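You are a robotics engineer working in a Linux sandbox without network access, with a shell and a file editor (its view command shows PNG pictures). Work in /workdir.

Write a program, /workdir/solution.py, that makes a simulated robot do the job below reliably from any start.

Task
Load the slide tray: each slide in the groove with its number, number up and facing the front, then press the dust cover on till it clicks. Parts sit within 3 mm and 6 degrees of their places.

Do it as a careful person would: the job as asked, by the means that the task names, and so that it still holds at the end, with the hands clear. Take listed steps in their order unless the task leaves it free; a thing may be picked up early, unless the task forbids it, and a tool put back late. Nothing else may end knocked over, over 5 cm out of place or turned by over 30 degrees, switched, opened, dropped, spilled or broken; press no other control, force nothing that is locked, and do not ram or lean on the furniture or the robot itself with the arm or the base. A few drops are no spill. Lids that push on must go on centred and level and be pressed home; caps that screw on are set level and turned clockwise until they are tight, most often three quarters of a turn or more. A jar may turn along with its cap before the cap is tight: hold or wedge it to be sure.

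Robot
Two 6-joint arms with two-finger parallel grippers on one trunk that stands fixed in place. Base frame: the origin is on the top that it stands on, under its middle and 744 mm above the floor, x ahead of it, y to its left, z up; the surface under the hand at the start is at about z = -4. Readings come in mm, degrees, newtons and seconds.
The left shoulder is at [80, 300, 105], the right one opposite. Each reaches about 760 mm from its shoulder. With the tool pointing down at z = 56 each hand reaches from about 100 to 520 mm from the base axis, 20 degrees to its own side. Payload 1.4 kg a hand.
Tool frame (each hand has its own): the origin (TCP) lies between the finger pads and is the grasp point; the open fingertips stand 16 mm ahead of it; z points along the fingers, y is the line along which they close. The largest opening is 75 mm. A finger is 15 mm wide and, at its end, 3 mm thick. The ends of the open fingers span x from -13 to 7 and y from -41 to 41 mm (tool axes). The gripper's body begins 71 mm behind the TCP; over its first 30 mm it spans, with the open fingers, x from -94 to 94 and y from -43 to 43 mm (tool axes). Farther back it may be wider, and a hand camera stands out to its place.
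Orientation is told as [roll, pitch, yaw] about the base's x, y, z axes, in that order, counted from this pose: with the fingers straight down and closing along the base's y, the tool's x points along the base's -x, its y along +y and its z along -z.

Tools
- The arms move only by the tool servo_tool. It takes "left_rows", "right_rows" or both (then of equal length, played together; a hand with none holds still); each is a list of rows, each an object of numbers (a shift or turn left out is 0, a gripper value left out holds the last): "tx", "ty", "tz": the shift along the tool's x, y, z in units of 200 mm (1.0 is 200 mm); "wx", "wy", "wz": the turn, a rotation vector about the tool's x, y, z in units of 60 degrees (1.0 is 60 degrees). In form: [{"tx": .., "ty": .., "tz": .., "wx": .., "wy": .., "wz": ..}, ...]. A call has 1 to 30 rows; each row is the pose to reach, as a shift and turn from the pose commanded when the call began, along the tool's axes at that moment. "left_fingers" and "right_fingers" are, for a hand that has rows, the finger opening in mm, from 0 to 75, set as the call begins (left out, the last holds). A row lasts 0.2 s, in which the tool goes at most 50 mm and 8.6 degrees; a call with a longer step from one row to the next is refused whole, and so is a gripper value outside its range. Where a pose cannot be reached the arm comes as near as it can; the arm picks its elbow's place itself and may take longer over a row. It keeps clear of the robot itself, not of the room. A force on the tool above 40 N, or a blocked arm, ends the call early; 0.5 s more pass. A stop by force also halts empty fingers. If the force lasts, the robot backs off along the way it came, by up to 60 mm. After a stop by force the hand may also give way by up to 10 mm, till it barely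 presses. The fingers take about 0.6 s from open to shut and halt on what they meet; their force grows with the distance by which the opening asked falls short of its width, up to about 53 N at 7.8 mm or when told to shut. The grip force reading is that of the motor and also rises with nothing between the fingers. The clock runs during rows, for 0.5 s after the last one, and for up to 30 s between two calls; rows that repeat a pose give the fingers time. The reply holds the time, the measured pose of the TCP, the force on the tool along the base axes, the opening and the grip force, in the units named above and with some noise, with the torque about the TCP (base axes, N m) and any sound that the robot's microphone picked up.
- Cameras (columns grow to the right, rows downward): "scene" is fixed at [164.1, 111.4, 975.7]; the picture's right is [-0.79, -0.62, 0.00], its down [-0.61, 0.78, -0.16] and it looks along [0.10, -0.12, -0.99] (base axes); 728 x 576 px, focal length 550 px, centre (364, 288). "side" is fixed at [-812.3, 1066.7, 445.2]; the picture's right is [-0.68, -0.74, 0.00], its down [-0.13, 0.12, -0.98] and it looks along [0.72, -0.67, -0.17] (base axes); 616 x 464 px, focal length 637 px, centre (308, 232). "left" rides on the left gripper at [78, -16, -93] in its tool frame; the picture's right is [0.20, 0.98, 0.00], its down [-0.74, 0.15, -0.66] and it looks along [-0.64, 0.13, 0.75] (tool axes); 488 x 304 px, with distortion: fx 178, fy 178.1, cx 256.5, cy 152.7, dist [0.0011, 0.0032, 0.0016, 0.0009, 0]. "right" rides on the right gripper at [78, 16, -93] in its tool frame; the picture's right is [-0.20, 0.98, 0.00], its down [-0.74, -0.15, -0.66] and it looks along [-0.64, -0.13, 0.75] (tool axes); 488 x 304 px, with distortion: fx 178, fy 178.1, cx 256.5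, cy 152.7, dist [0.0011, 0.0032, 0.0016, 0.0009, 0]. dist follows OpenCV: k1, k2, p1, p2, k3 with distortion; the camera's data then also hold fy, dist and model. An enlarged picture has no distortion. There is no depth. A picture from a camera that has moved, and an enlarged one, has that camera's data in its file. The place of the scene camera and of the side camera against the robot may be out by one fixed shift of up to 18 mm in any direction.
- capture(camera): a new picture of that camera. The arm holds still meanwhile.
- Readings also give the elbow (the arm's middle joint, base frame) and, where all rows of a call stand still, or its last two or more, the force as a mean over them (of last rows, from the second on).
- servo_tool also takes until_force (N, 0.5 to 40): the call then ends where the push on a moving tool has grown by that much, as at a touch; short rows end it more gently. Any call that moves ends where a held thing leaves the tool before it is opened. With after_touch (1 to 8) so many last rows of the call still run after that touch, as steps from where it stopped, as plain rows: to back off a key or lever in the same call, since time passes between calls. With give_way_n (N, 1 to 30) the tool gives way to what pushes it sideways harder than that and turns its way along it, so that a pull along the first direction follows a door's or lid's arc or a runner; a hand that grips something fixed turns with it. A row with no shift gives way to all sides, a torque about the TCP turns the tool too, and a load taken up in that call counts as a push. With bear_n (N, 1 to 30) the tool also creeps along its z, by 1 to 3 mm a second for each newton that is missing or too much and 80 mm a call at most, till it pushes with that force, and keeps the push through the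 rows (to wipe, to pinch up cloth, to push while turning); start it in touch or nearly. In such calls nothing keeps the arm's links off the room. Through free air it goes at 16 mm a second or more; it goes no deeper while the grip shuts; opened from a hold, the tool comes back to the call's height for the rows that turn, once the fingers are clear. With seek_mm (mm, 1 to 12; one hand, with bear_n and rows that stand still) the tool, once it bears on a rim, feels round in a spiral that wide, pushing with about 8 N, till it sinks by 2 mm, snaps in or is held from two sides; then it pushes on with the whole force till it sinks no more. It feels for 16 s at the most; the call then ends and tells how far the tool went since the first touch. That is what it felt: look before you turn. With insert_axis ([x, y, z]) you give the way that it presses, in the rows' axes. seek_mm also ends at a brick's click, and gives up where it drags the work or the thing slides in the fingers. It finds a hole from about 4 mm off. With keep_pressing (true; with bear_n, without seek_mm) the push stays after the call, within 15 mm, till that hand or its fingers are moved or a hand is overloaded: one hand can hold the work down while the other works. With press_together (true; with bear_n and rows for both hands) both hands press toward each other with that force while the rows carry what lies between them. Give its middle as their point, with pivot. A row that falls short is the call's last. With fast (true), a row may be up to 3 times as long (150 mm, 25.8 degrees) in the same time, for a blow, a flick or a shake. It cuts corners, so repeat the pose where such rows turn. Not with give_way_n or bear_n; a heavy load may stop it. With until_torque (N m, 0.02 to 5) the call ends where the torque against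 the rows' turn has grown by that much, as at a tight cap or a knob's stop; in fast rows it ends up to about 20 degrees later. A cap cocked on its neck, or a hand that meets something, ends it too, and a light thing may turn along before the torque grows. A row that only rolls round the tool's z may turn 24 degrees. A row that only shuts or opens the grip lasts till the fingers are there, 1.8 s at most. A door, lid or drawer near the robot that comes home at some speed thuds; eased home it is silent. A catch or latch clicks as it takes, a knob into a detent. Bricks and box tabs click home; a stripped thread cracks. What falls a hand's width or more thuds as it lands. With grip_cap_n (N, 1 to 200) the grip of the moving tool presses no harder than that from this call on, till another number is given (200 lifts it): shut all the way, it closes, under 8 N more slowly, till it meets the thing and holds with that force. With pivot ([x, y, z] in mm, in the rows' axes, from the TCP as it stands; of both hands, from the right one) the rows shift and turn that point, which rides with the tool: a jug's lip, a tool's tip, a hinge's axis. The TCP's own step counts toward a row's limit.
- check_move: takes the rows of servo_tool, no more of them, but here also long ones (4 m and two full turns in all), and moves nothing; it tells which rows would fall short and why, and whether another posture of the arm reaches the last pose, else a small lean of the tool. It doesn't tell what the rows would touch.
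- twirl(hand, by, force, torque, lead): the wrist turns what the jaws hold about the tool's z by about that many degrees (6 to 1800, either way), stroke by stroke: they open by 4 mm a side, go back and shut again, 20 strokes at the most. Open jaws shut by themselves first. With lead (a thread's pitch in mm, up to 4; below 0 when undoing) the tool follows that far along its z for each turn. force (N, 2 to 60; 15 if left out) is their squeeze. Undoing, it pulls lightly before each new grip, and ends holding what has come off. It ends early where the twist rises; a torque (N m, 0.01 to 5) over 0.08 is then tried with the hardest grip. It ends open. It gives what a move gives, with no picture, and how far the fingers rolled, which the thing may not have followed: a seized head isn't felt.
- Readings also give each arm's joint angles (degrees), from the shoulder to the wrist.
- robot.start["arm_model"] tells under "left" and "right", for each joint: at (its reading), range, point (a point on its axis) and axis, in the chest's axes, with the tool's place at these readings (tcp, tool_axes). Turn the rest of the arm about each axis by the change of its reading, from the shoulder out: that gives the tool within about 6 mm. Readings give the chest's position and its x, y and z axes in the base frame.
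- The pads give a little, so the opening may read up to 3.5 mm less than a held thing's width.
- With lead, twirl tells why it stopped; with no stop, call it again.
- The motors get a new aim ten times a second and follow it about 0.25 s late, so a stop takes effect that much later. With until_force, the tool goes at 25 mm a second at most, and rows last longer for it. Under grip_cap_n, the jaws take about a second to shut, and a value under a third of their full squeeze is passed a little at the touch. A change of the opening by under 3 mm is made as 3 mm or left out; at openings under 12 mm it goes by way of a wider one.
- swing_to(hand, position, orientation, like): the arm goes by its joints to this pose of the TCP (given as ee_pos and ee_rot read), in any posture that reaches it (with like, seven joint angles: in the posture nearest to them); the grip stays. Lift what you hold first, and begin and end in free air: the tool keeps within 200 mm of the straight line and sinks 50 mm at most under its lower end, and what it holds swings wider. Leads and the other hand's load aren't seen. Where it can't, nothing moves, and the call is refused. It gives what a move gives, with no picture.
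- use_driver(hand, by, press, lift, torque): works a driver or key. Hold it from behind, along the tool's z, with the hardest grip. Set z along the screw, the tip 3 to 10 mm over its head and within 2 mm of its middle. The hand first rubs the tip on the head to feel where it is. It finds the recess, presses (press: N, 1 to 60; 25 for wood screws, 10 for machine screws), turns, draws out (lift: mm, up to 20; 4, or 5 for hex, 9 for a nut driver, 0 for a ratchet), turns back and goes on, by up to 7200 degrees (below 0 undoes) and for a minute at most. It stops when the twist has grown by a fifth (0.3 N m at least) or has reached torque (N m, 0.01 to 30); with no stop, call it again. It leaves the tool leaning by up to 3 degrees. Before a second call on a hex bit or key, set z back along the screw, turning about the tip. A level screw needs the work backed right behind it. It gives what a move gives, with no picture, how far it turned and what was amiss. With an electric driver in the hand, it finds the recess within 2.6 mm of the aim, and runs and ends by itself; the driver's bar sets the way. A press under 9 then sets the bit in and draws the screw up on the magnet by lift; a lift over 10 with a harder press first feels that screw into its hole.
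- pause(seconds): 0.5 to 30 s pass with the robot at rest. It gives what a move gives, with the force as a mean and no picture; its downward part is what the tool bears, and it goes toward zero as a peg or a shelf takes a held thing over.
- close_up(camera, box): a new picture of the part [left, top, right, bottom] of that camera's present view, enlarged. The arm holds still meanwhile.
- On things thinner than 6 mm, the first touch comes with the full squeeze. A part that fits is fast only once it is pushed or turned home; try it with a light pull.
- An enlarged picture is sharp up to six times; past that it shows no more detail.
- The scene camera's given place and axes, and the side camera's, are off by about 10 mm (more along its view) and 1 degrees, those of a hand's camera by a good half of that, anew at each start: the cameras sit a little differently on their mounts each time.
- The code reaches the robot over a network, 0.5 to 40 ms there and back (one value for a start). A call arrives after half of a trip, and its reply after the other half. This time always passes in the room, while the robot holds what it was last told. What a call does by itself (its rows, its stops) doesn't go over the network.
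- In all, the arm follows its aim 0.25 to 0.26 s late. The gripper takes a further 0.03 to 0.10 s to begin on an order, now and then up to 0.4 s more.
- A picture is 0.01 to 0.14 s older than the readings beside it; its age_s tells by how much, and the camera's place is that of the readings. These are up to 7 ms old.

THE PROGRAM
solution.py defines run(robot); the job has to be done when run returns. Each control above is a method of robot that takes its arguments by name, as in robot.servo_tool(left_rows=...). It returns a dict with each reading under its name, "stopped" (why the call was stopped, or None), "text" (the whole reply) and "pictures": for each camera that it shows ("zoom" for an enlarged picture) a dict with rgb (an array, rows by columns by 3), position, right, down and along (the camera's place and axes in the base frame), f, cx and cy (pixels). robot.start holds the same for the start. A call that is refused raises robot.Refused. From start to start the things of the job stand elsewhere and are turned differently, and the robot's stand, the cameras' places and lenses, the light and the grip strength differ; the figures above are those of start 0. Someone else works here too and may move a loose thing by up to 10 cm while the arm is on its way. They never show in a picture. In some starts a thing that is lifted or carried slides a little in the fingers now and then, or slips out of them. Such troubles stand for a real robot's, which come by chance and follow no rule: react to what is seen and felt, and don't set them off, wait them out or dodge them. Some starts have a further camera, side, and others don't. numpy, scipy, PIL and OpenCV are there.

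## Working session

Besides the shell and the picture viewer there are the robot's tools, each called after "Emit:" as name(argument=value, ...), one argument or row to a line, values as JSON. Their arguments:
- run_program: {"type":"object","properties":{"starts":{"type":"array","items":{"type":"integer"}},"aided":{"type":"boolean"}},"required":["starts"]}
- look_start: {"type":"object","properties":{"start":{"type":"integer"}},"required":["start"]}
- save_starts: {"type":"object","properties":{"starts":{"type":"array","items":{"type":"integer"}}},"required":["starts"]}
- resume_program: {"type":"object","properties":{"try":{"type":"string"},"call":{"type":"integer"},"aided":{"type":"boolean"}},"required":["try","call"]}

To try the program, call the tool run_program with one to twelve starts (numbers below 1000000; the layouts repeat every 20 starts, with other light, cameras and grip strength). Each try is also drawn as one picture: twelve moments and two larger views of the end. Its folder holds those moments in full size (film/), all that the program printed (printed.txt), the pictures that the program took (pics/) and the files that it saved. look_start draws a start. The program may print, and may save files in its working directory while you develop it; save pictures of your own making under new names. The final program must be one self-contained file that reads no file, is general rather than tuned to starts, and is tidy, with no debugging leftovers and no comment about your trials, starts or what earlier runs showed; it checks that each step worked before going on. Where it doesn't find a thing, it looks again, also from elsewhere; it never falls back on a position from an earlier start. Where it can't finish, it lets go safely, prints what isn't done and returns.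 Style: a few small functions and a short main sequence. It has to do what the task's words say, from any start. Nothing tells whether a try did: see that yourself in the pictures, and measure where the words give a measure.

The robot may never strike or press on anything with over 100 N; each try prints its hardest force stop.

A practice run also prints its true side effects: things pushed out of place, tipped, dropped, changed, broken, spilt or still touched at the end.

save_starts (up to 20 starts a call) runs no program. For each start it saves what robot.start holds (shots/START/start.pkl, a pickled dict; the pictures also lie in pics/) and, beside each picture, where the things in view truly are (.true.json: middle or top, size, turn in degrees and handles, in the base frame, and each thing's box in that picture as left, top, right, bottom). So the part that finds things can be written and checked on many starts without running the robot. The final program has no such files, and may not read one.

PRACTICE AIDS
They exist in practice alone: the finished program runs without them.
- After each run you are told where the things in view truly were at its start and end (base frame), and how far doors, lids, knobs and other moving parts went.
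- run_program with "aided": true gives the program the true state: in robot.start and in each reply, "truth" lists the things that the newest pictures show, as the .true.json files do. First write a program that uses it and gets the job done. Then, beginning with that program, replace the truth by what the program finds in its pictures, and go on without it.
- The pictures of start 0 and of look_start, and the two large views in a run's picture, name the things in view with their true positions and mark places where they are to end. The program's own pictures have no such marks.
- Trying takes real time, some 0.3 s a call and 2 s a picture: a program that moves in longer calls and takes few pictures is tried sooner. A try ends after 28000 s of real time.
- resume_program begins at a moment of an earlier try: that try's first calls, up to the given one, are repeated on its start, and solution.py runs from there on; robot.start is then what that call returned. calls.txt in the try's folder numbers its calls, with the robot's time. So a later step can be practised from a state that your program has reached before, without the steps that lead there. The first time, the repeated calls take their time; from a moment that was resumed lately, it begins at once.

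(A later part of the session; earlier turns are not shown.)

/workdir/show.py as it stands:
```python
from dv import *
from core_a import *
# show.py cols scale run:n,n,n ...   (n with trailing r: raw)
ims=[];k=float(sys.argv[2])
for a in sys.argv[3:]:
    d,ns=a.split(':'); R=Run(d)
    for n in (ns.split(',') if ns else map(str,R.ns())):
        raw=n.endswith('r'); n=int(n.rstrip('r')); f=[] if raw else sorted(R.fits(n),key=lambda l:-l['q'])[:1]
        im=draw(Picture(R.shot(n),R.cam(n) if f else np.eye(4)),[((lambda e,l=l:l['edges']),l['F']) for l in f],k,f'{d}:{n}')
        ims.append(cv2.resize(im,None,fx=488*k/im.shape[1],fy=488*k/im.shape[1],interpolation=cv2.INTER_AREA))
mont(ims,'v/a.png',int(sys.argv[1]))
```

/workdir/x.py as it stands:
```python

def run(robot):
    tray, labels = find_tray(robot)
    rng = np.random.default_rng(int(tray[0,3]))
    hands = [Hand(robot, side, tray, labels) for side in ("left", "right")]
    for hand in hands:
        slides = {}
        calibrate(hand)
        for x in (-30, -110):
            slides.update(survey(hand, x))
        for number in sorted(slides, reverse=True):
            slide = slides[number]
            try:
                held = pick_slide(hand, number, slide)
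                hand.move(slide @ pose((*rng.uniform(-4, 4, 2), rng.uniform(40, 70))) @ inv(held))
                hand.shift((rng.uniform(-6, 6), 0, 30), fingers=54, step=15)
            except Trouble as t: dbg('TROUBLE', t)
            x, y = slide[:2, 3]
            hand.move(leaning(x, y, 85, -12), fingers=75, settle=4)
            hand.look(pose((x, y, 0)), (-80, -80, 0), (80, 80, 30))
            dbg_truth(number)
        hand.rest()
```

Emit:
run_program(
  starts=[0,7,12],
  aided=true,
)

```text
start 0: the program ran to its end; ended at 304 s after 205 calls; force stops 0; side effects: none; picture: runs/017_start0/film.png
truly, at the start (base frame, mm): red slide middle [425.0, 223.0, 29.0], turned -88.0 degrees; yellow slide middle [274.0, -124.0, 29.0], turned -88.0 degrees; blue slide middle [350.0, 220.0, 29.0], turned -88.0 degrees; white slide middle [356.0, -280.0, 29.0], turned -88.0 degrees; green slide middle [281.0, -284.0, 29.0], turned -88.0 degrees; orange slide middle [353.0, 140.0, 29.0], turned -88.0 degrees; purple slide middle [349.0, -121.0, 29.0], turned -88.0 degrees; grey slide middle [428.0, 143.0, 29.0], turned -88.0 degrees; pink slide middle [352.0, -201.0, 29.0], turned -88.0 degrees; teal slide middle [347.0, 300.0, 29.0], turned -88.0 degrees; brown slide middle [277.0, -204.0, 29.0], turned -88.0 degrees; dust cover middle [432.0, -197.0, 32.0], turned 2.0 degrees; slide tray middle [324.0, 8.0, 19.0], turned -88.0 degrees; slide tray board middle [324.0, 8.0, 7.0], turned -88.0 degrees; slide tray leaflet middle [590.0, 18.0, 128.0], turned -89.0 degrees; juice pan middle [273.0, 342.0, -230.0], turned -88.0 degrees
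truly, at the end (base frame, mm): red slide middle [393.0, 223.0, 5.0], turned -88.0 degrees; yellow slide middle [275.0, -120.0, 36.0], turned -89.0 degrees; blue slide middle [418.0, 289.0, 8.0], turned 34.0 degrees; white slide middle [356.0, -284.0, 35.0], turned -87.0 degrees; green slide middle [281.0, -282.0, 35.0], turned -89.0 degrees; orange slide middle [354.0, 133.0, 36.0], turned -87.0 degrees; purple slide middle [349.0, -126.0, 36.0], turned -87.0 degrees; grey slide middle [433.0, 141.0, 43.0], turned -87.0 degrees; pink slide middle [379.0, -194.0, 21.0], turned -88.0 degrees; teal slide middle [385.0, 302.0, 5.0], turned -87.0 degrees; brown slide middle [283.0, -206.0, 43.0], turned -86.0 degrees; dust cover middle [432.0, -197.0, 32.0], turned 2.0 degrees; slide tray middle [324.0, 8.0, 19.0], turned -88.0 degrees; slide tray board middle [324.0, 8.0, 7.0], turned -88.0 degrees; strainer sleeve middle [160.0, 217.0, -197.0], turned -88.0 degrees; juice pan middle [273.0, 342.0, -230.0], turned -88.0 degrees

start 7: the program ran to its end; ended at 300 s after 206 calls; force stops 0; side effects: none; picture: runs/017_start7/film.png
truly, at the start (base frame, mm): red slide middle [477.0, 197.0, 24.0], turned -92.0 degrees; yellow slide middle [297.0, -135.0, 24.0], turned -92.0 degrees; blue slide middle [402.0, 200.0, 24.0], turned -92.0 degrees; white slide middle [366.0, -299.0, 24.0], turned -92.0 degrees; green slide middle [291.0, -295.0, 24.0], turned -92.0 degrees; orange slide middle [398.0, 120.0, 24.0], turned -92.0 degrees; purple slide middle [372.0, -139.0, 24.0], turned -92.0 degrees; grey slide middle [473.0, 117.0, 24.0], turned -92.0 degrees; pink slide middle [369.0, -219.0, 24.0], turned -92.0 degrees; teal slide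 middle [405.0, 280.0, 24.0], turned -92.0 degrees; brown slide middle [294.0, -215.0, 24.0], turned -92.0 degrees; dust cover middle [449.0, -222.0, 27.0], turned -2.0 degrees; slide tray middle [358.0, -8.0, 15.0], turned -92.0 degrees; slide tray board middle [358.0, -8.0, 2.0], turned -92.0 degrees; slide tray leaflet middle [632.0, -13.0, 124.0], turned -93.0 degrees
truly, at the end (base frame, mm): red slide middle [465.0, 199.0, 34.0], turned -90.0 degrees; yellow slide middle [261.0, -94.0, 1.0], turned 145.0 degrees; blue slide middle [401.0, 196.0, 30.0], turned -92.0 degrees; white slide middle [393.0, -313.0, 16.0], turned -92.0 degrees; green slide middle [260.0, -273.0, 8.0], turned -91.0 degrees; orange slide middle [398.0, 121.0, 24.0], turned -93.0 degrees; purple slide middle [371.0, -141.0, 31.0], turned -93.0 degrees; grey slide middle [473.0, 117.0, 24.0], turned -92.0 degrees; pink slide middle [336.0, -181.0, 8.0], turned -103.0 degrees; teal slide middle [405.0, 278.0, 31.0], turned -93.0 degrees; brown slide middle [299.0, -216.0, 38.0], turned -92.0 degrees; dust cover middle [449.0, -222.0, 27.0], turned -2.0 degrees; slide tray middle [358.0, -8.0, 15.0], turned -92.0 degrees; slide tray board middle [358.0, -8.0, 2.0], turned -92.0 degrees

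start 12: the program ran to its end; ended at 305 s after 209 calls; force stops 0; side effects: none; picture: runs/017_start12/film.png
truly, at the start (base frame, mm): red slide middle [513.0, 197.0, 28.0], turned -95.0 degrees; yellow slide middle [319.0, -128.0, 28.0], turned -95.0 degrees; blue slide middle [438.0, 203.0, 28.0], turned -95.0 degrees; white slide middle [380.0, -294.0, 28.0], turned -95.0 degrees; green slide middle [305.0, -287.0, 28.0], turned -95.0 degrees; orange slide middle [431.0, 123.0, 28.0], turned -95.0 degrees; purple slide middle [394.0, -134.0, 28.0], turned -95.0 degrees; grey slide middle [506.0, 117.0, 28.0], turned -95.0 degrees; pink slide middle [387.0, -214.0, 28.0], turned -95.0 degrees; teal slide middle [445.0, 283.0, 28.0], turned -95.0 degrees; brown slide middle [312.0, -208.0, 28.0], turned -95.0 degrees; dust cover middle [467.0, -221.0, 31.0], turned -5.0 degrees; slide tray middle [385.0, -3.0, 19.0], turned -95.0 degrees; slide tray board middle [385.0, -3.0, 6.0], turned -95.0 degrees; slide tray leaflet middle [657.0, -55.0, 128.0], turned -95.0 degrees
truly, at the end (base frame, mm): red slide middle [483.0, 199.0, 12.0], turned -95.0 degrees; yellow slide middle [361.0, -129.0, 5.0], turned -98.0 degrees; blue slide middle [407.0, 219.0, 5.0], turned -95.0 degrees; white slide middle [384.0, -293.0, 42.0], turned -95.0 degrees; green slide middle [305.0, -289.0, 35.0], turned -95.0 degrees; orange slide middle [458.0, 147.0, 13.0], turned -91.0 degrees; purple slide middle [394.0, -130.0, 34.0], turned -94.0 degrees; grey slide middle [551.0, 153.0, 3.0], turned -100.0 degrees; pink slide middle [386.0, -213.0, 35.0], turned -96.0 degrees; teal slide middle [489.0, 283.0, 5.0], turned -103.0 degrees; brown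 slide middle [279.0, -203.0, 5.0], turned -94.0 degrees; dust cover middle [467.0, -221.0, 31.0], turned -5.0 degrees; slide tray middle [385.0, -3.0, 19.0], turned -95.0 degrees; slide tray board middle [385.0, -3.0, 6.0], turned -95.0 degrees
```

```bash
cd /workdir && A=""; for s in 0 7 12; do A="$A 017_start$s:$(grep TRUTH runs/017_start$s/dbg.txt | sed 's/#\([0-9]*\).*/\1r/' | paste -sd,)"; done; python3 show.py 6 0.66 $A; grep -h -E 'TRUTH|TROUBLE' runs/017_start{0,7,12}/dbg.txt | paste - - -
```

```text
#45 TRUTH 10 [71.2 291.7 1.0] 1.00 90	#58 TRUTH 8 [113.6 129.1 39.0] 1.00 0	#71 TRUTH 6 [34.3 123.9 32.0] 1.00 23
#84 TRUTH 3 [103.7 276.5 4.0] 122.00 88	#97 TRUTH 1 [76.4 211.5 8.0] 1.00 106	#138 TRUTH 11 [-49.2 -206.4 39.0] 1.00 0
#151 TRUTH 9 [47.9 -203.8 17.0] 0.00 51	#164 TRUTH 7 [20.3 -134.8 32.0] 1.00 69	#178 TRUTH 5 [-53.1 -288.3 31.0] -1.00 19
#191 TRUTH 4 [21.8 -292.9 31.0] 1.00 17	#204 TRUTH 2 [-53.4 -126.2 32.0] -1.00 20	#47 TRUTH 10 [37.0 287.5 32.0] -1.00 70
#60 TRUTH 8 [110.6 128.9 25.0] 0.00 0	#73 TRUTH 6 [35.5 130.3 25.0] -1.00 0	#86 TRUTH 3 [35.9 205.4 31.0] 0.00 15
#99 TRUTH 1 [101.7 210.7 36.0] 1.00 23	#140 TRUTH 11 [-51.7 -209.9 39.0] 0.00 0	#153 TRUTH 9 [-13.9 -174.6 9.0] -13.00 104
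#166 TRUTH 7 [17.6 -132.5 32.0] -1.00 20	#179 TRUTH 5 [-88.7 -268.3 9.0] 1.00 106	#192 TRUTH 4 [45.6 -303.6 17.0] 0.00 51
#205 TRUTH 2 [-93.9 -89.3 2.0] 237.00 90	#45 TRUTH 10 [78.8 293.0 2.0] -8.00 90	#58 TRUTH 8 [151.8 169.9 0.0] -5.00 104
#71 TRUTH 6 [59.6 155.8 10.0] 4.00 72	#84 TRUTH 3 [2.6 223.1 2.0] 0.00 90	#101 TRUTH 1 [80.0 209.8 9.0] 0.00 107
#143 TRUTH 11 [-88.2 -208.5 2.0] 1.00 90	#156 TRUTH 9 [19.3 -209.1 32.0] -1.00 18	#169 TRUTH 7 [20.0 -125.7 31.0] 1.00 75
#182 TRUTH 5 [-54.8 -291.9 32.0] 0.00 17	#195 TRUTH 4 [24.3 -289.0 39.0] 0.00 0	#208 TRUTH 2 [-12.9 -127.6 2.0] -3.00 90
```

View /workdir/v/a.png

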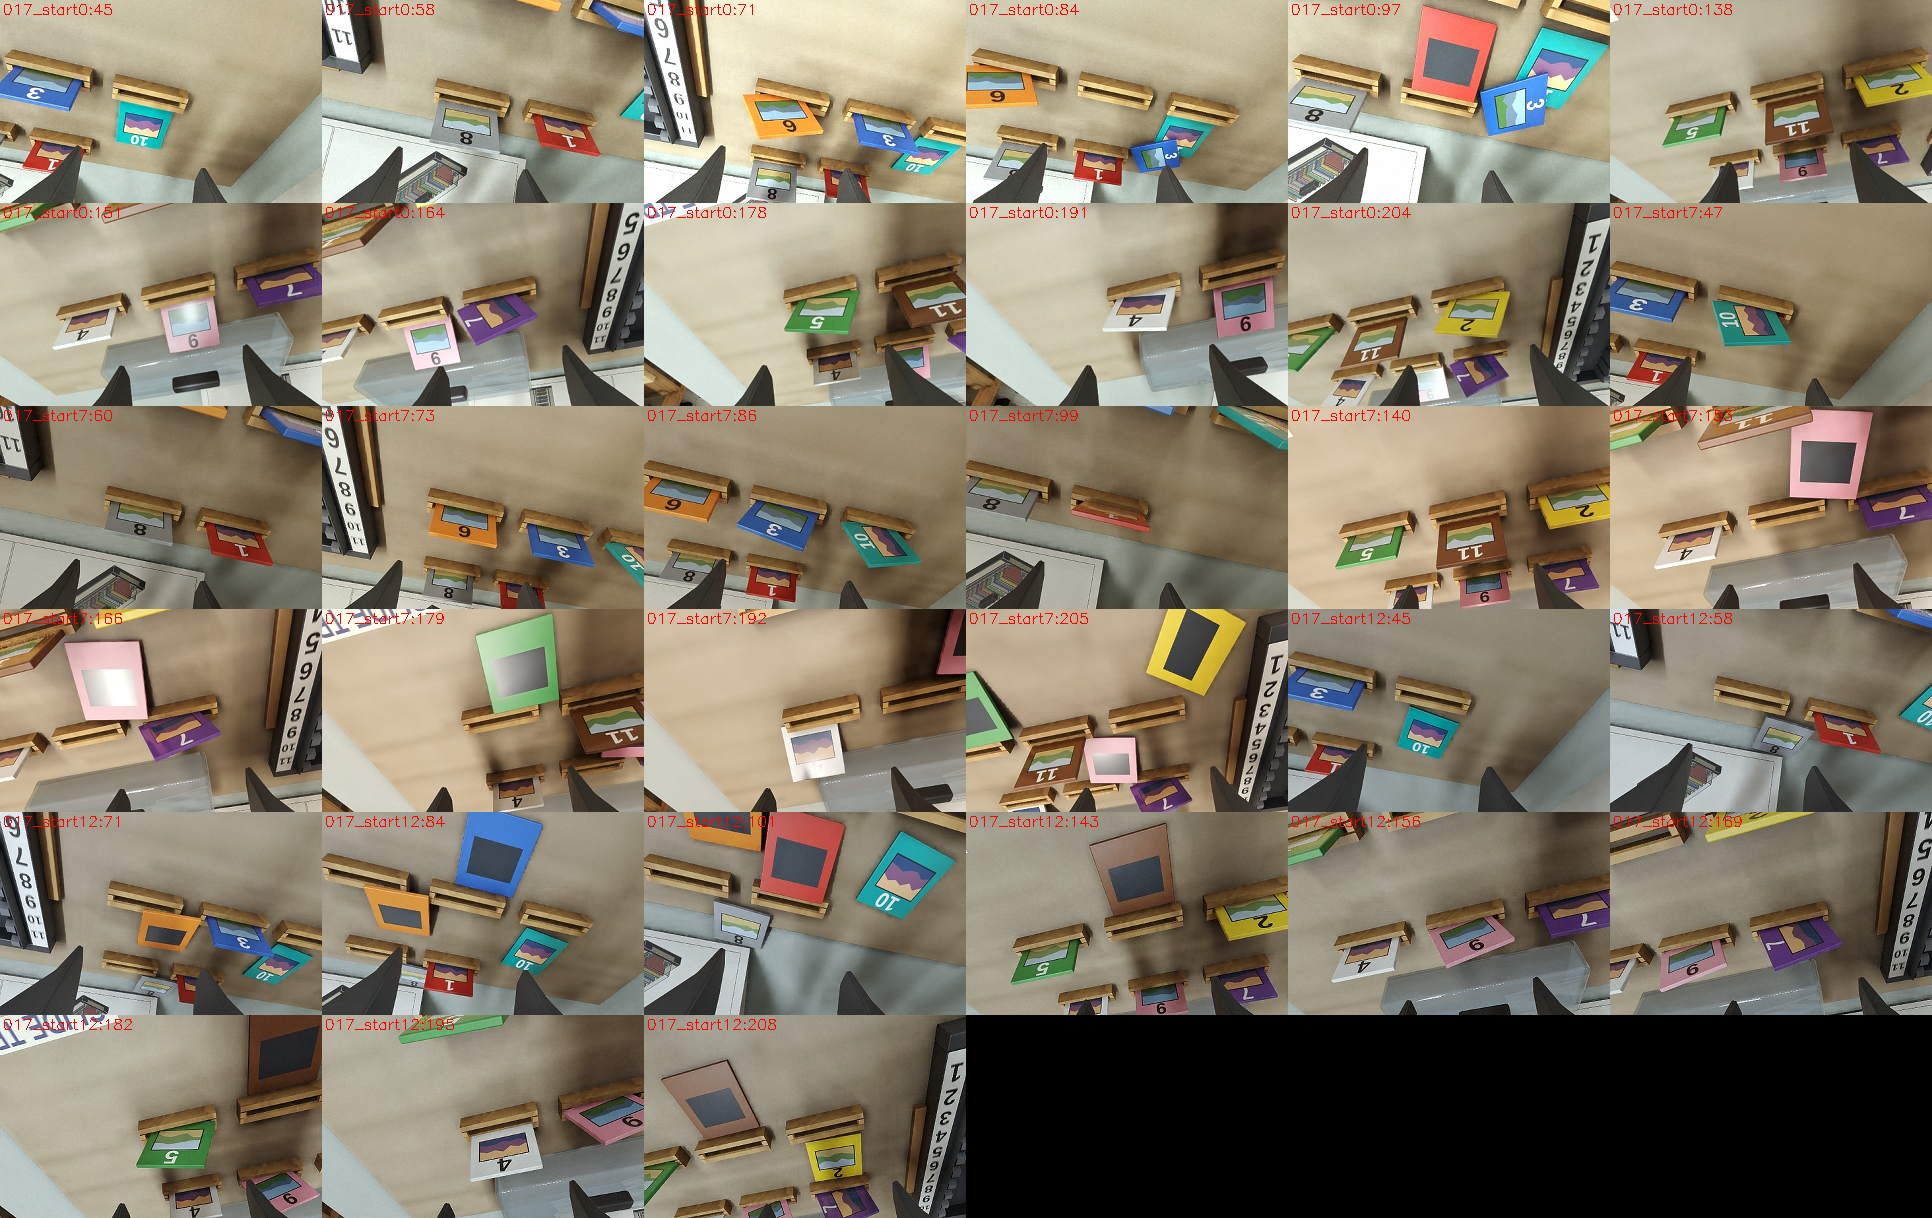

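```bash
cd /workdir && ls && cat mk.sh && wc -l core_a.py core_b.py core_c.py tail.py x.py && cat core_a.py
```

```text
c1.py
c2.py
core_a.py
core_a_old.py
core_b.py
core_b_old.py
core_c.py
dv.py
ik.py
k1.py
k10.py
k11.py
k12.py
k2.py
k3.py
k4.pkl
k4.py
k5.py
k6.py
k7.py
k8.py
k9.py
lib0.py
m1.py
m2.py
m3.py
m4.py
m5.py
mk.sh
mont.py
pics
runs
sh.py
shots
show.py
solution.py
st.py
start0
t1.py
t2.py
tail.py
v
x.py
cd /workdir; cat core_a.py core_b.py core_c.py "$@" tail.py > solution.py; python3 -c "import solution"
  304 core_a.py
  147 core_b.py
  234 core_c.py
   55 tail.py
   22 x.py
  762 total
import itertools
from contextlib import suppress

import cv2
import numpy as np
from numpy.linalg import inv, norm
from scipy.ndimage import maximum_filter
from scipy.optimize import least_squares
from scipy.spatial.transform import Rotation

# The kit (mm).
GROOVES = {number: 16.0 * (number - 6) for number in range(1, 12)}
DECK_Z, RAIL_Z, FLOOR_Z = 23.0, 31.0, 5.0
STRIP_Y, STRIP_SIZE = 40.0, (188.0, 14.5)
SLIDE_SIZE = (3.0, 50.0, 50.0)
LABEL_SCALE = 3


class Trouble(Exception):
    """A step did not work."""


# ---------------------------------------------------------------- geometry

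def pose(xyz=(0, 0, 0), rpy=(0, 0, 0)):
    matrix = np.eye(4)
    matrix[:3, :3] = Rotation.from_euler("xyz", rpy, degrees=True).as_matrix()
    matrix[:3, 3] = xyz
    return matrix


def apply(frame, points):
    return np.asarray(points, float) @ frame[:3, :3].T + frame[:3, 3]


def turn_of(frame):
    return Rotation.from_matrix(frame[:3, :3]).as_rotvec(degrees=True)


def offset(frame, other):
    """The shift and the turn that lead from one pose to another, in the first one's axes."""
    way = inv(frame) @ other
    return np.r_[way[:3, 3], turn_of(way)]


def grid(reach, step):
    """Shifts up to `reach` along x, y and z, shaped (nx, ny, nz, 3)."""
    axes = [np.arange(-round(r / step), round(r / step) + 1) * step for r in reach]
    return np.stack(np.meshgrid(*axes, indexing="ij"), -1)


def chain(corners, shade=0, bulge=0.0):
    """Edges through corners that run anticlockwise round a patch, as the camera sees it."""
    return np.array([[*a, *b, shade, bulge] for a, b in zip(corners, corners[1:])], float)


def box_outline(low, high, eye, shade=0, bulge=0.0):
    """The silhouette, seen from `eye`, of a box whose edges are rounded by `bulge`."""
    ends = np.array([np.add(low, bulge), np.subtract(high, bulge)])
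    edges = set()
    for axis, end in itertools.product(range(3), (0, 1)):
        if (eye[axis] - ends[end, axis]) * (end - 0.5) > 0:
            ring = [(end, 0, 0), (end, 1, 0), (end, 1, 1), (end, 0, 1), (end, 0, 0)]
            ring = [tuple(ends[np.roll(c, axis), range(3)]) for c in ring[::2 * end - 1]]
            edges |= set(zip(ring, ring[1:]))
    return np.array([[*a, *b, shade, bulge] for a, b in edges if (b, a) not in edges])


def strip_edges(eye):
    x, y = np.divide(STRIP_SIZE, 2)
    ring = np.array([(-x, -y, 0), (x, -y, 0), (x, y, 0), (-x, y, 0), (-x, -y, 0)])
    return np.vstack([chain(ring + (0, side, DECK_Z), 1) for side in (STRIP_Y, -STRIP_Y)])


def slide_edges(eye, above=0.0):
    """A slide's outline and both sides of the black line round its picture."""
    edges = [box_outline((-1.5, -25, above), (1.5, 25, 50), eye, bulge=0.5)]
    for out, shade in ((-0.15, 1), (0.6, -1)):
        y, low, high = 18 + out, max(above, 11 - out), 34 + out
        edges.append(chain([(-1.5, -y, low), (-1.5, -y, high), (-1.5, y, high), (-1.5, y, low), (-1.5, -y, low)], shade))
    edges = np.vstack(edges)
    edges = edges[norm(edges[:, :3] - edges[:, 3:6], axis=1) > 5]
    return edges[edges[:, [2, 5]].max(1) > above + 1] if above else edges


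def standing_edges(eye):
    return slide_edges(eye, above=16.0)


def handle_edges(eye):
    return box_outline((-6, -25, 40), (6, 25, 56), eye, -1, 3.1)


def cover_edges(eye):
    return np.vstack([box_outline((-32.5, -96.5, -2.1), (32.5, 96.5, 41), eye, 0, 3.5), handle_edges(eye)])


FINGER = np.array([[(-5.2, 2.5, 2), (-6.3, 4.5, 16)], [(24, 0, 22), (10, 0, 4)], [(-5, 0.8, 0), (-5, 2, 0)]])


def finger_edges(gap):
    left = FINGER + (0, gap / 2, 0)
    right = left * (1, -1, 1)
    return np.vstack([chain(line, -1) for line in [*left[:, ::-1], *right]])


# ---------------------------------------------------------------- vision

def camera_pose(shot):
    matrix = pose(shot["position"])
    axes = np.column_stack([shot["right"], shot["down"], shot["along"]])
    matrix[:3, :3] = Rotation.from_matrix(axes).as_matrix()
    return matrix


def sample(image, pixels, how=cv2.INTER_CUBIC):
    """The image's values at pixels given as complex numbers, column + i row."""
    return cv2.remap(image, np.float32(pixels.real), np.float32(pixels.imag), how)


class Picture:
    """A picture and the pose of its camera in the tray's frame."""

    def __init__(self, shot, camera):
        self.shot, self.camera = shot, camera
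        self.grey = np.float32(shot["rgb"]).mean(2)
        smooth = cv2.GaussianBlur(np.float32(shot["rgb"]), (0, 0), 0.7)
        self.slopes = [cv2.Sobel(smooth, -1, *order, scale=1 / 8) for order in ((1, 0), (0, 1))]

    def pixels(self, frame, points):
        x, y, z = np.moveaxis(apply(inv(self.camera) @ frame, points), -1, 0)
        centre = complex(self.shot["cx"] - 0.5, self.shot["cy"] - 0.5)
        return centre + self.shot["f"] * (x + 1j * y) / np.maximum(z, 1)

    def eye(self, frame):
        return (inv(frame) @ self.camera)[:3, 3]

    def scale(self, frame, points=(0, 0, 0)):
        """Pixels per mm."""
        return self.shot["f"] / np.maximum(apply(inv(self.camera) @ frame, points)[..., 2], 1)

    def shows(self, pixels):
        rows, columns = self.grey.shape
        return (abs(pixels.real - columns / 2) < columns / 2 - 2) & (abs(pixels.imag - rows / 2) < rows / 2 - 2)

    def trace(self, frame, edges, count, shifts=0.0):
        """Points along the edges, their pixels, and the inward normals there."""
        along = (np.arange(count)[:, None] + 1) / (count + 1)
        span = edges[:, None, 3:6] - edges[:, None, :3]
        points = (edges[:, None, :3] + along * span).reshape(-1, 3) + shifts
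        pixels = self.pixels(frame, points)
        ahead = self.pixels(frame, points + 0.01 * np.repeat(span[:, 0], count, 0)) - pixels
        normals = -1j * ahead / (abs(ahead) + 1e-12)
        return points, pixels - normals * np.repeat(edges[:, 7], count) * self.scale(frame, points), normals


def solve_pose(picture, frame, guess, slack, points, pixels, normals, noise):
    """The pose near `guess` that brings the points onto the pixels, along the normals."""
    def misses(change):
        moved = frame @ pose(change[:3], change[3:])
        miss = ((picture.pixels(moved, points) - pixels) / normals).real / noise
        return np.r_[np.sign(miss) * np.sqrt(np.log1p(miss ** 2)), offset(guess, moved) / slack]

    change = least_squares(misses, np.zeros(6), method="lm", xtol=1e-4, ftol=1e-4).x
    return frame @ pose(change[:3], change[3:]), abs(misses(change)[:-6]) < 1.3


def edge_field(picture, blur):
    """At each pixel: which way an edge lies there, and toward which side it gets lighter."""
    across, down = (cv2.GaussianBlur(slope, (0, 0), blur) * np.hypot(blur, 1) for slope in picture.slopes)
    slope = across + 1j * down
    power = (abs(slope) ** 2).sum(2) + 100
    lie, lighter = (slope ** 2).sum(2) / power, slope.sum(2) / np.sqrt(3 * power)
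    return np.float32(np.dstack([lie.real, lie.imag, lighter.real, lighter.imag]))


def edge_scores(picture, field, model, frame, shifts):
    """How well the model's edges lie along the picture's, for each shift of it."""
    edges, scores = model(picture.eye(frame)), []
    shade = np.repeat(edges[:, 6], 5)
    for layer in shifts.reshape(len(shifts), -1, 1, 3):
        _, pixels, normals = picture.trace(frame, edges, 5, layer)
        lie, lighter = np.moveaxis(sample(field, pixels, cv2.INTER_LINEAR).view(np.complex64), -1, 0)
        scores.append((lie / normals ** 2 + shade * lighter / normals).real.mean(1))
    return np.reshape(scores, shifts.shape[:3])


def search(picture, model, frames, reach, step, count=1):
    """The likeliest poses of the model within `reach` of any of the frames."""
    shifts, found = grid(reach, step), []
    field = edge_field(picture, 0.4 * step * picture.scale(frames[0]))
    for frame in frames:
        scores = edge_scores(picture, field, model, frame, shifts @ frames[0][:3, :3].T @ frame[:3, :3])
        peaks = scores == maximum_filter(scores, 5)
        found += [(score, shift, frame) for score, shift in zip(scores[peaks], shifts[peaks])]
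    found.sort(key=lambda entry: -entry[0])
    return [pose(frames[0][:3, :3] @ shift) @ frame for _, shift, frame in found[:count]]


def fit_edges(picture, model, guess, slack, reach=1.5):
    """Snap the model onto the picture's edges. Gives its pose and the share of edge found."""
    frame, count = guess, 12
    for reach in np.geomspace(reach, 0.7, 3):
        edges = model(picture.eye(frame))
        shade = np.repeat(edges[:, 6], count)
        points, pixels, normals = picture.trace(frame, edges, count)
        scale = picture.scale(frame, points)
        steps = np.linspace(-1, 1, 61)
        offsets = np.outer(np.maximum(reach * scale, 1.5), steps)
        probes = pixels[:, None] + normals[:, None] * offsets
        slope = sum(sample(s, probes) * n[:, None, None] for s, n in zip(picture.slopes, (normals.real, normals.imag)))
        strength = norm(slope, axis=2) * (shade[:, None] * slope.sum(2) >= 0)
        best = (strength * (1 - 0.5 * steps ** 2)).argmax(1)
        each = np.arange(len(best))
        seen = (strength[each, best] > 5) & (abs(steps[best]) < 1) & picture.shows(pixels)
        targets = picture.pixels(frame, points) + normals * offsets[each, best]
        noise = reach * max(0.7, picture.scale(frame) / 4)
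        frame, fits = solve_pose(picture, frame, guess, slack, points[seen], targets[seen], normals[seen], noise)
    return frame, fits.sum() / len(points)


def locate(picture, model, frames, reach, step, slack, count=4):
    """The best fit of the model within `reach` of the frames, and the share of edge found."""
    guesses = search(picture, model, frames, reach, step, count)
    guess, = search(picture, model, guesses, np.minimum(reach, 2 * step), step / 3)
    return fit_edges(picture, model, guess, slack, 0.7 * step)


def deck_patch(picture, frame, x, y, half):
    """The tray's deck round (x, y), as seen from straight above."""
    points = grid((half, half, 0), 1 / LABEL_SCALE)[:, :, 0] + (x, y, DECK_Z)
    return sample(picture.grey, picture.pixels(frame, points))


def sight_tray(picture, labels, reach, shift=(0, 0, 0)):
    """The camera's pose by the numbers on the tray, and the places of those that agree on it."""
    guess = frame = pose(shift)
    for reach in (reach, 6, 2):
        points, found = [], []
        for (x, y), label in labels.items():
            match = cv2.matchTemplate(deck_patch(picture, frame, x, y, 8 + reach), label, cv2.TM_CCOEFF_NORMED)
            _, best, _, at = cv2.minMaxLoc(cv2.resize(match, None, fx=5, fy=5, interpolation=cv2.INTER_CUBIC))
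            dy, dx = (np.array(at) - 2) / (5 * LABEL_SCALE) - reach
            pixel = picture.pixels(frame, (x + dx, y + dy, DECK_Z))
            if best > 0.65 and picture.shows(pixel):
                points += [(x, y, DECK_Z)] * 2
                found += [pixel] * 2
        if len(points) < 8:
            return picture.camera, []
        normals, slack = np.resize([1, 1j], len(points)), (15, 15, 15, 3, 3, 3)
        frame, fits = solve_pose(picture, frame, guess, slack, points, np.array(found), normals, 0.2 * reach)
    return inv(frame) @ picture.camera, np.array(points[::2])[fits.reshape(-1, 2).all(1)]


def glyph(patch):
    """The ink on a plain patch, centred and brought to one size."""
    low, middle, high = np.percentile(patch, (4, 50, 96))
    ink = cv2.morphologyEx(patch if high - middle > middle - low else -patch, cv2.MORPH_TOPHAT, np.ones((23, 23)))
    ink = np.clip(2.3 * ink / (np.percentile(ink, 98) + 1) - 0.9, 0, 1) + 1e-6
    cells = np.indices(ink.shape).reshape(2, -1)
    middle = np.average(cells, 1, ink.ravel())
    spread = np.sqrt(np.average((cells.T - middle) ** 2, 0, ink.ravel()))
    rows, columns = middle[:, None] + np.outer(spread, np.linspace(-2.3, 2.3, 24))
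    shape = cv2.GaussianBlur(sample(ink, columns + 1j * rows[:, None]), (0, 0), 1.2)
    return (shape - shape.mean()).ravel() / norm(shape - shape.mean())


def read_number(picture, slide, labels):
    """Which of the tray's numbers the slide bears, and how alike they look."""
    points = grid((0, 12, 6), 1 / LABEL_SCALE)[0] + (-1.5, 0, 41.5)
    seen = glyph(sample(picture.grey, picture.pixels(slide, points).T))
    likeness = {n: seen @ glyph(labels[x, STRIP_Y][3:-3, 5:-5]) for n, x in GROOVES.items()}
    number = max(likeness, key=likeness.get)
    dbg('read', number, *sorted(likeness.values())[-2:])
    return number, likeness[number]


def close_up(robot, name, wide, frame, low, high):
    """An enlarged shot of the box from `low` to `high` in `frame`."""
    pixels = wide.pixels(frame, list(itertools.product(*zip(low, high))))
    corners, size = np.array([pixels.real, pixels.imag]), np.array(wide.grey.shape[::-1])
    first = np.clip(corners.min(1), 0, size - 60)
    last = np.clip(corners.max(1), first + 60, size)
    return robot.close_up(camera=name, box=[int(v) for v in (*first, *last)])["pictures"]["zoom"]


def find_tray(robot):
    """The tray's pose in the base frame, and its printed numbers."""
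    shot = robot.capture(camera="scene")["pictures"]["scene"]
    wide = Picture(shot, camera_pose(shot))
    frames = [pose((350, 0, 0), (0, 0, yaw)) for yaw in sorted(range(-30, 31, 3), key=abs)]
    slack = (10, 10, 30, 0.5, 0.5, 5)
    tray, share = locate(wide, strip_edges, frames, (160, 240, 0), 4, slack)
    near = Picture(close_up(robot, "scene", wide, tray, (-110, -55, DECK_Z), (110, 55, DECK_Z)), wide.camera)
    tray, = search(near, strip_edges, [tray], (6, 10, 40), 2)
    for reach in (12, 3):
        tray, share = fit_edges(near, strip_edges, tray, slack, reach)
    dbg('tray', tray, share)
    if share < 0.8:
        raise Trouble("the tray was not found")
    labels = {(x, y): deck_patch(near, tray, x, y, 8) for x in GROOVES.values() for y in (STRIP_Y, -STRIP_Y)}
    return pose((*tray[:2, 3], 0), (0, 0, turn_of(tray)[2])), labels
```

```bash
cd /workdir && cat core_b.py
```

```text
# ---------------------------------------------------------------- arms

LEAN = -30
TIPS_FROM_TCP = pose((-2, 0, -15))
STIFFNESS = np.radians([80, 80, 80, 10, 10, 10]) * 1000  # N mm a degree, from the shoulder out
TOOL_FROM_TIPS = inv(TIPS_FROM_TCP) @ pose(rpy=(0, 180, 0))


def leaning(x, y, z, lean=LEAN):
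    return pose((x, y, z), (0, lean, 0))


class Linkage:
    """An arm's joints, from the base to the fingertips."""

    def __init__(self, model, chest):
        real = np.any(model["axis"], 1)
        self.axes, self.points, self.home, self.limits = (
            np.array(model[key])[real] for key in ("axis", "point", "at", "range"))
        self.chest, self.tool = pose(chest), pose(model["tcp"])
        self.tool[:3, :3] = Rotation.from_matrix(np.transpose(model["tool_axes"])).as_matrix()

    def tips(self, angles):
        frame, joint = self.chest, np.eye(4)
        for axis, point, angle in zip(self.axes, self.points, np.radians(angles - self.home)):
            joint[:3, :3] = cv2.Rodrigues(axis * angle)[0]
            joint[:3, 3] = point - joint[:3, :3] @ point
            frame = frame @ joint
        return frame @ self.tool @ inv(TOOL_FROM_TIPS)

    def angles(self, tips):
        return least_squares(lambda angles: offset(tips, self.tips(angles)) * (1, 1, 1, 3, 3, 3), self.home, method="lm").x


class Hand:
    """One arm, steered by the pose of its fingertips in the tray's frame."""

    def __init__(self, robot, side, tray, labels):
        self.robot, self.side, self.labels = robot, side, labels
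        self.sign = 1 if side == "left" else -1
        self.arm = Linkage(robot.start["arm_model"][side], robot.start["chest position"])
        self.reply = robot.start
        self.aim = self.reading()
        self.lens = robot.capture(camera=side)["pictures"][side]
        self.told_mount = self.mount = inv(self.aim) @ camera_pose(self.lens)
        self.base, self.joint_errors = inv(tray), np.zeros(6)

    def reading(self):
        return pose(self.reply[self.side + "_ee_pos"], self.reply[self.side + "_ee_rot"]) @ TIPS_FROM_TCP

    def true(self, read):
        return self.base @ self.arm.tips(self.arm.angles(read) + self.joint_errors)

    def angles(self, tips):
        return self.arm.angles(inv(self.base) @ tips) - self.joint_errors

    def tips(self):
        return self.true(self.reading())

    def gap(self):
        return self.reply[self.side + "_finger_gap"]

    def holds(self):
        return abs(self.gap() - 49) < 4 and self.reply[self.side + "_finger_force"] > 2

    def rows(self, poses):
        steps = [offset(self.aim @ TOOL_FROM_TIPS, p @ TOOL_FROM_TIPS) / (200, 200, 200, 60, 60, 60) for p in poses]
        return {self.side + "_rows": [dict(zip(("tx", "ty", "tz", "wx", "wy", "wz"), s.tolist())) for s in steps]}

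    def reaches(self, *path):
        return "short" not in self.robot.check_move(**self.rows([self.arm.tips(self.angles(p)) for p in path]))["text"]

    def play(self, poses, fingers=None, **options):
        if fingers is not None:
            options[self.side + "_fingers"] = fingers
        self.reply = self.robot.servo_tool(**self.rows(poses), **options)
        self.aim = self.reading() if self.reply["stopped"] or "out of reach" in self.reply["text"] else poses[-1]
        return not self.reply["stopped"]

    def try_move(self, tips, step=35.0, settle=0.0, **options):
        """Go straight to a pose. To settle is to end in fading circles, which work the joints' friction off."""
        goal = self.arm.tips(self.angles(tips))
        way = offset(self.aim, goal)
        count = int(max(norm(way[:3]) / step, norm(way[3:]) / 7)) + 1
        parts = np.outer(np.linspace(0, 1, count + 1)[1:], way)
        turns = Rotation.from_rotvec(parts[:, 3:], degrees=True).as_euler("xyz", degrees=True)
        poses = [self.aim @ pose(part[:3], turn) for part, turn in zip(parts, turns)]
        if settle:
            poses += [pose((c.real, c.imag, 0)) @ goal for c in np.linspace(settle, 0, 12) * 1j ** np.arange(12)]
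        poses.append(goal)
        arrived = all(self.play(poses[i:i + 30], **options) for i in range(0, len(poses), 30))
        if settle and self.reply[self.side + "_wrist_force"][2] < 3:
            self.aim = self.reading()
        return arrived

    def move(self, tips, **options):
        if not self.try_move(tips, **options):
            raise Trouble(self.reply["stopped"])

    def pressing(self, tips, force):
        """The aim at which the soft joints, held back at `tips`, push straight down with `force`."""
        angles = self.angles(tips)
        levers = np.degrees([(self.arm.tips(angles + turn) - self.arm.tips(angles - turn))[2, 3] for turn in np.eye(6) / 2])
        return self.true(self.arm.tips(angles - force * levers / STIFFNESS))

    def shift(self, xyz, **options):
        self.move(pose(xyz) @ self.true(self.aim), **options)

    def fingers(self, gap, **options):
        self.play([self.aim] * 5, gap, **options)

    def rest(self):
        self.move(self.base @ leaning(280, 330 * self.sign, 150))

    def look(self, frame, low, high):
        wide = Picture(self.lens, self.tips() @ self.mount)
        shot = close_up(self.robot, self.side, wide, frame, low, high)
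        return Picture(shot, self.true(camera_pose(shot) @ inv(self.told_mount)) @ self.mount)

    def take_bearings(self, picture, doubt=0):
        """Correct the picture's camera, and the arm's readings, by the tray's numbers. Gives those seen."""
        camera, seen = picture.camera, []
        for shift in sorted(grid((doubt, doubt, 0), 25).reshape(-1, 3), key=norm):
            camera, seen = max((camera, seen), sight_tray(picture, self.labels, 20, shift), key=lambda s: len(s[1]))
            if len(seen) > 14:
                break
        dbg('bearings', offset(picture.camera @ inv(self.mount), camera @ inv(self.mount)), len(seen))
        if len(seen) < 5:
            raise Trouble("the tray's numbers don't show")
        self.base, picture.camera = camera @ inv(picture.camera) @ self.base, camera
        return seen

    def learn_errors(self, level, sightings):
        """Fit the errors of the joints' readings to sightings of the tray: (angles, camera, points seen)."""
        def misses(change):
            found = [change / (.7, .7, .7, 2, 2, 2, 50, 50, 50, .3, .3, 3)]
            for angles, camera, points in sightings:
                expected = pose(change[6:9], change[9:]) @ level @ self.arm.tips(angles + change[:6]) @ self.mount
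                miss = apply(inv(expected), points) - apply(inv(camera), points)
                found.append((miss - 0.75 * miss.mean(0)).ravel() / (0.3 * np.sqrt(len(points))))
            return np.concatenate(found)

        change = least_squares(misses, np.zeros(12), method="lm").x
        dbg('errors', change, norm(misses(change)))
        self.joint_errors, self.base = change[:6], pose(change[6:9], change[9:]) @ level
```

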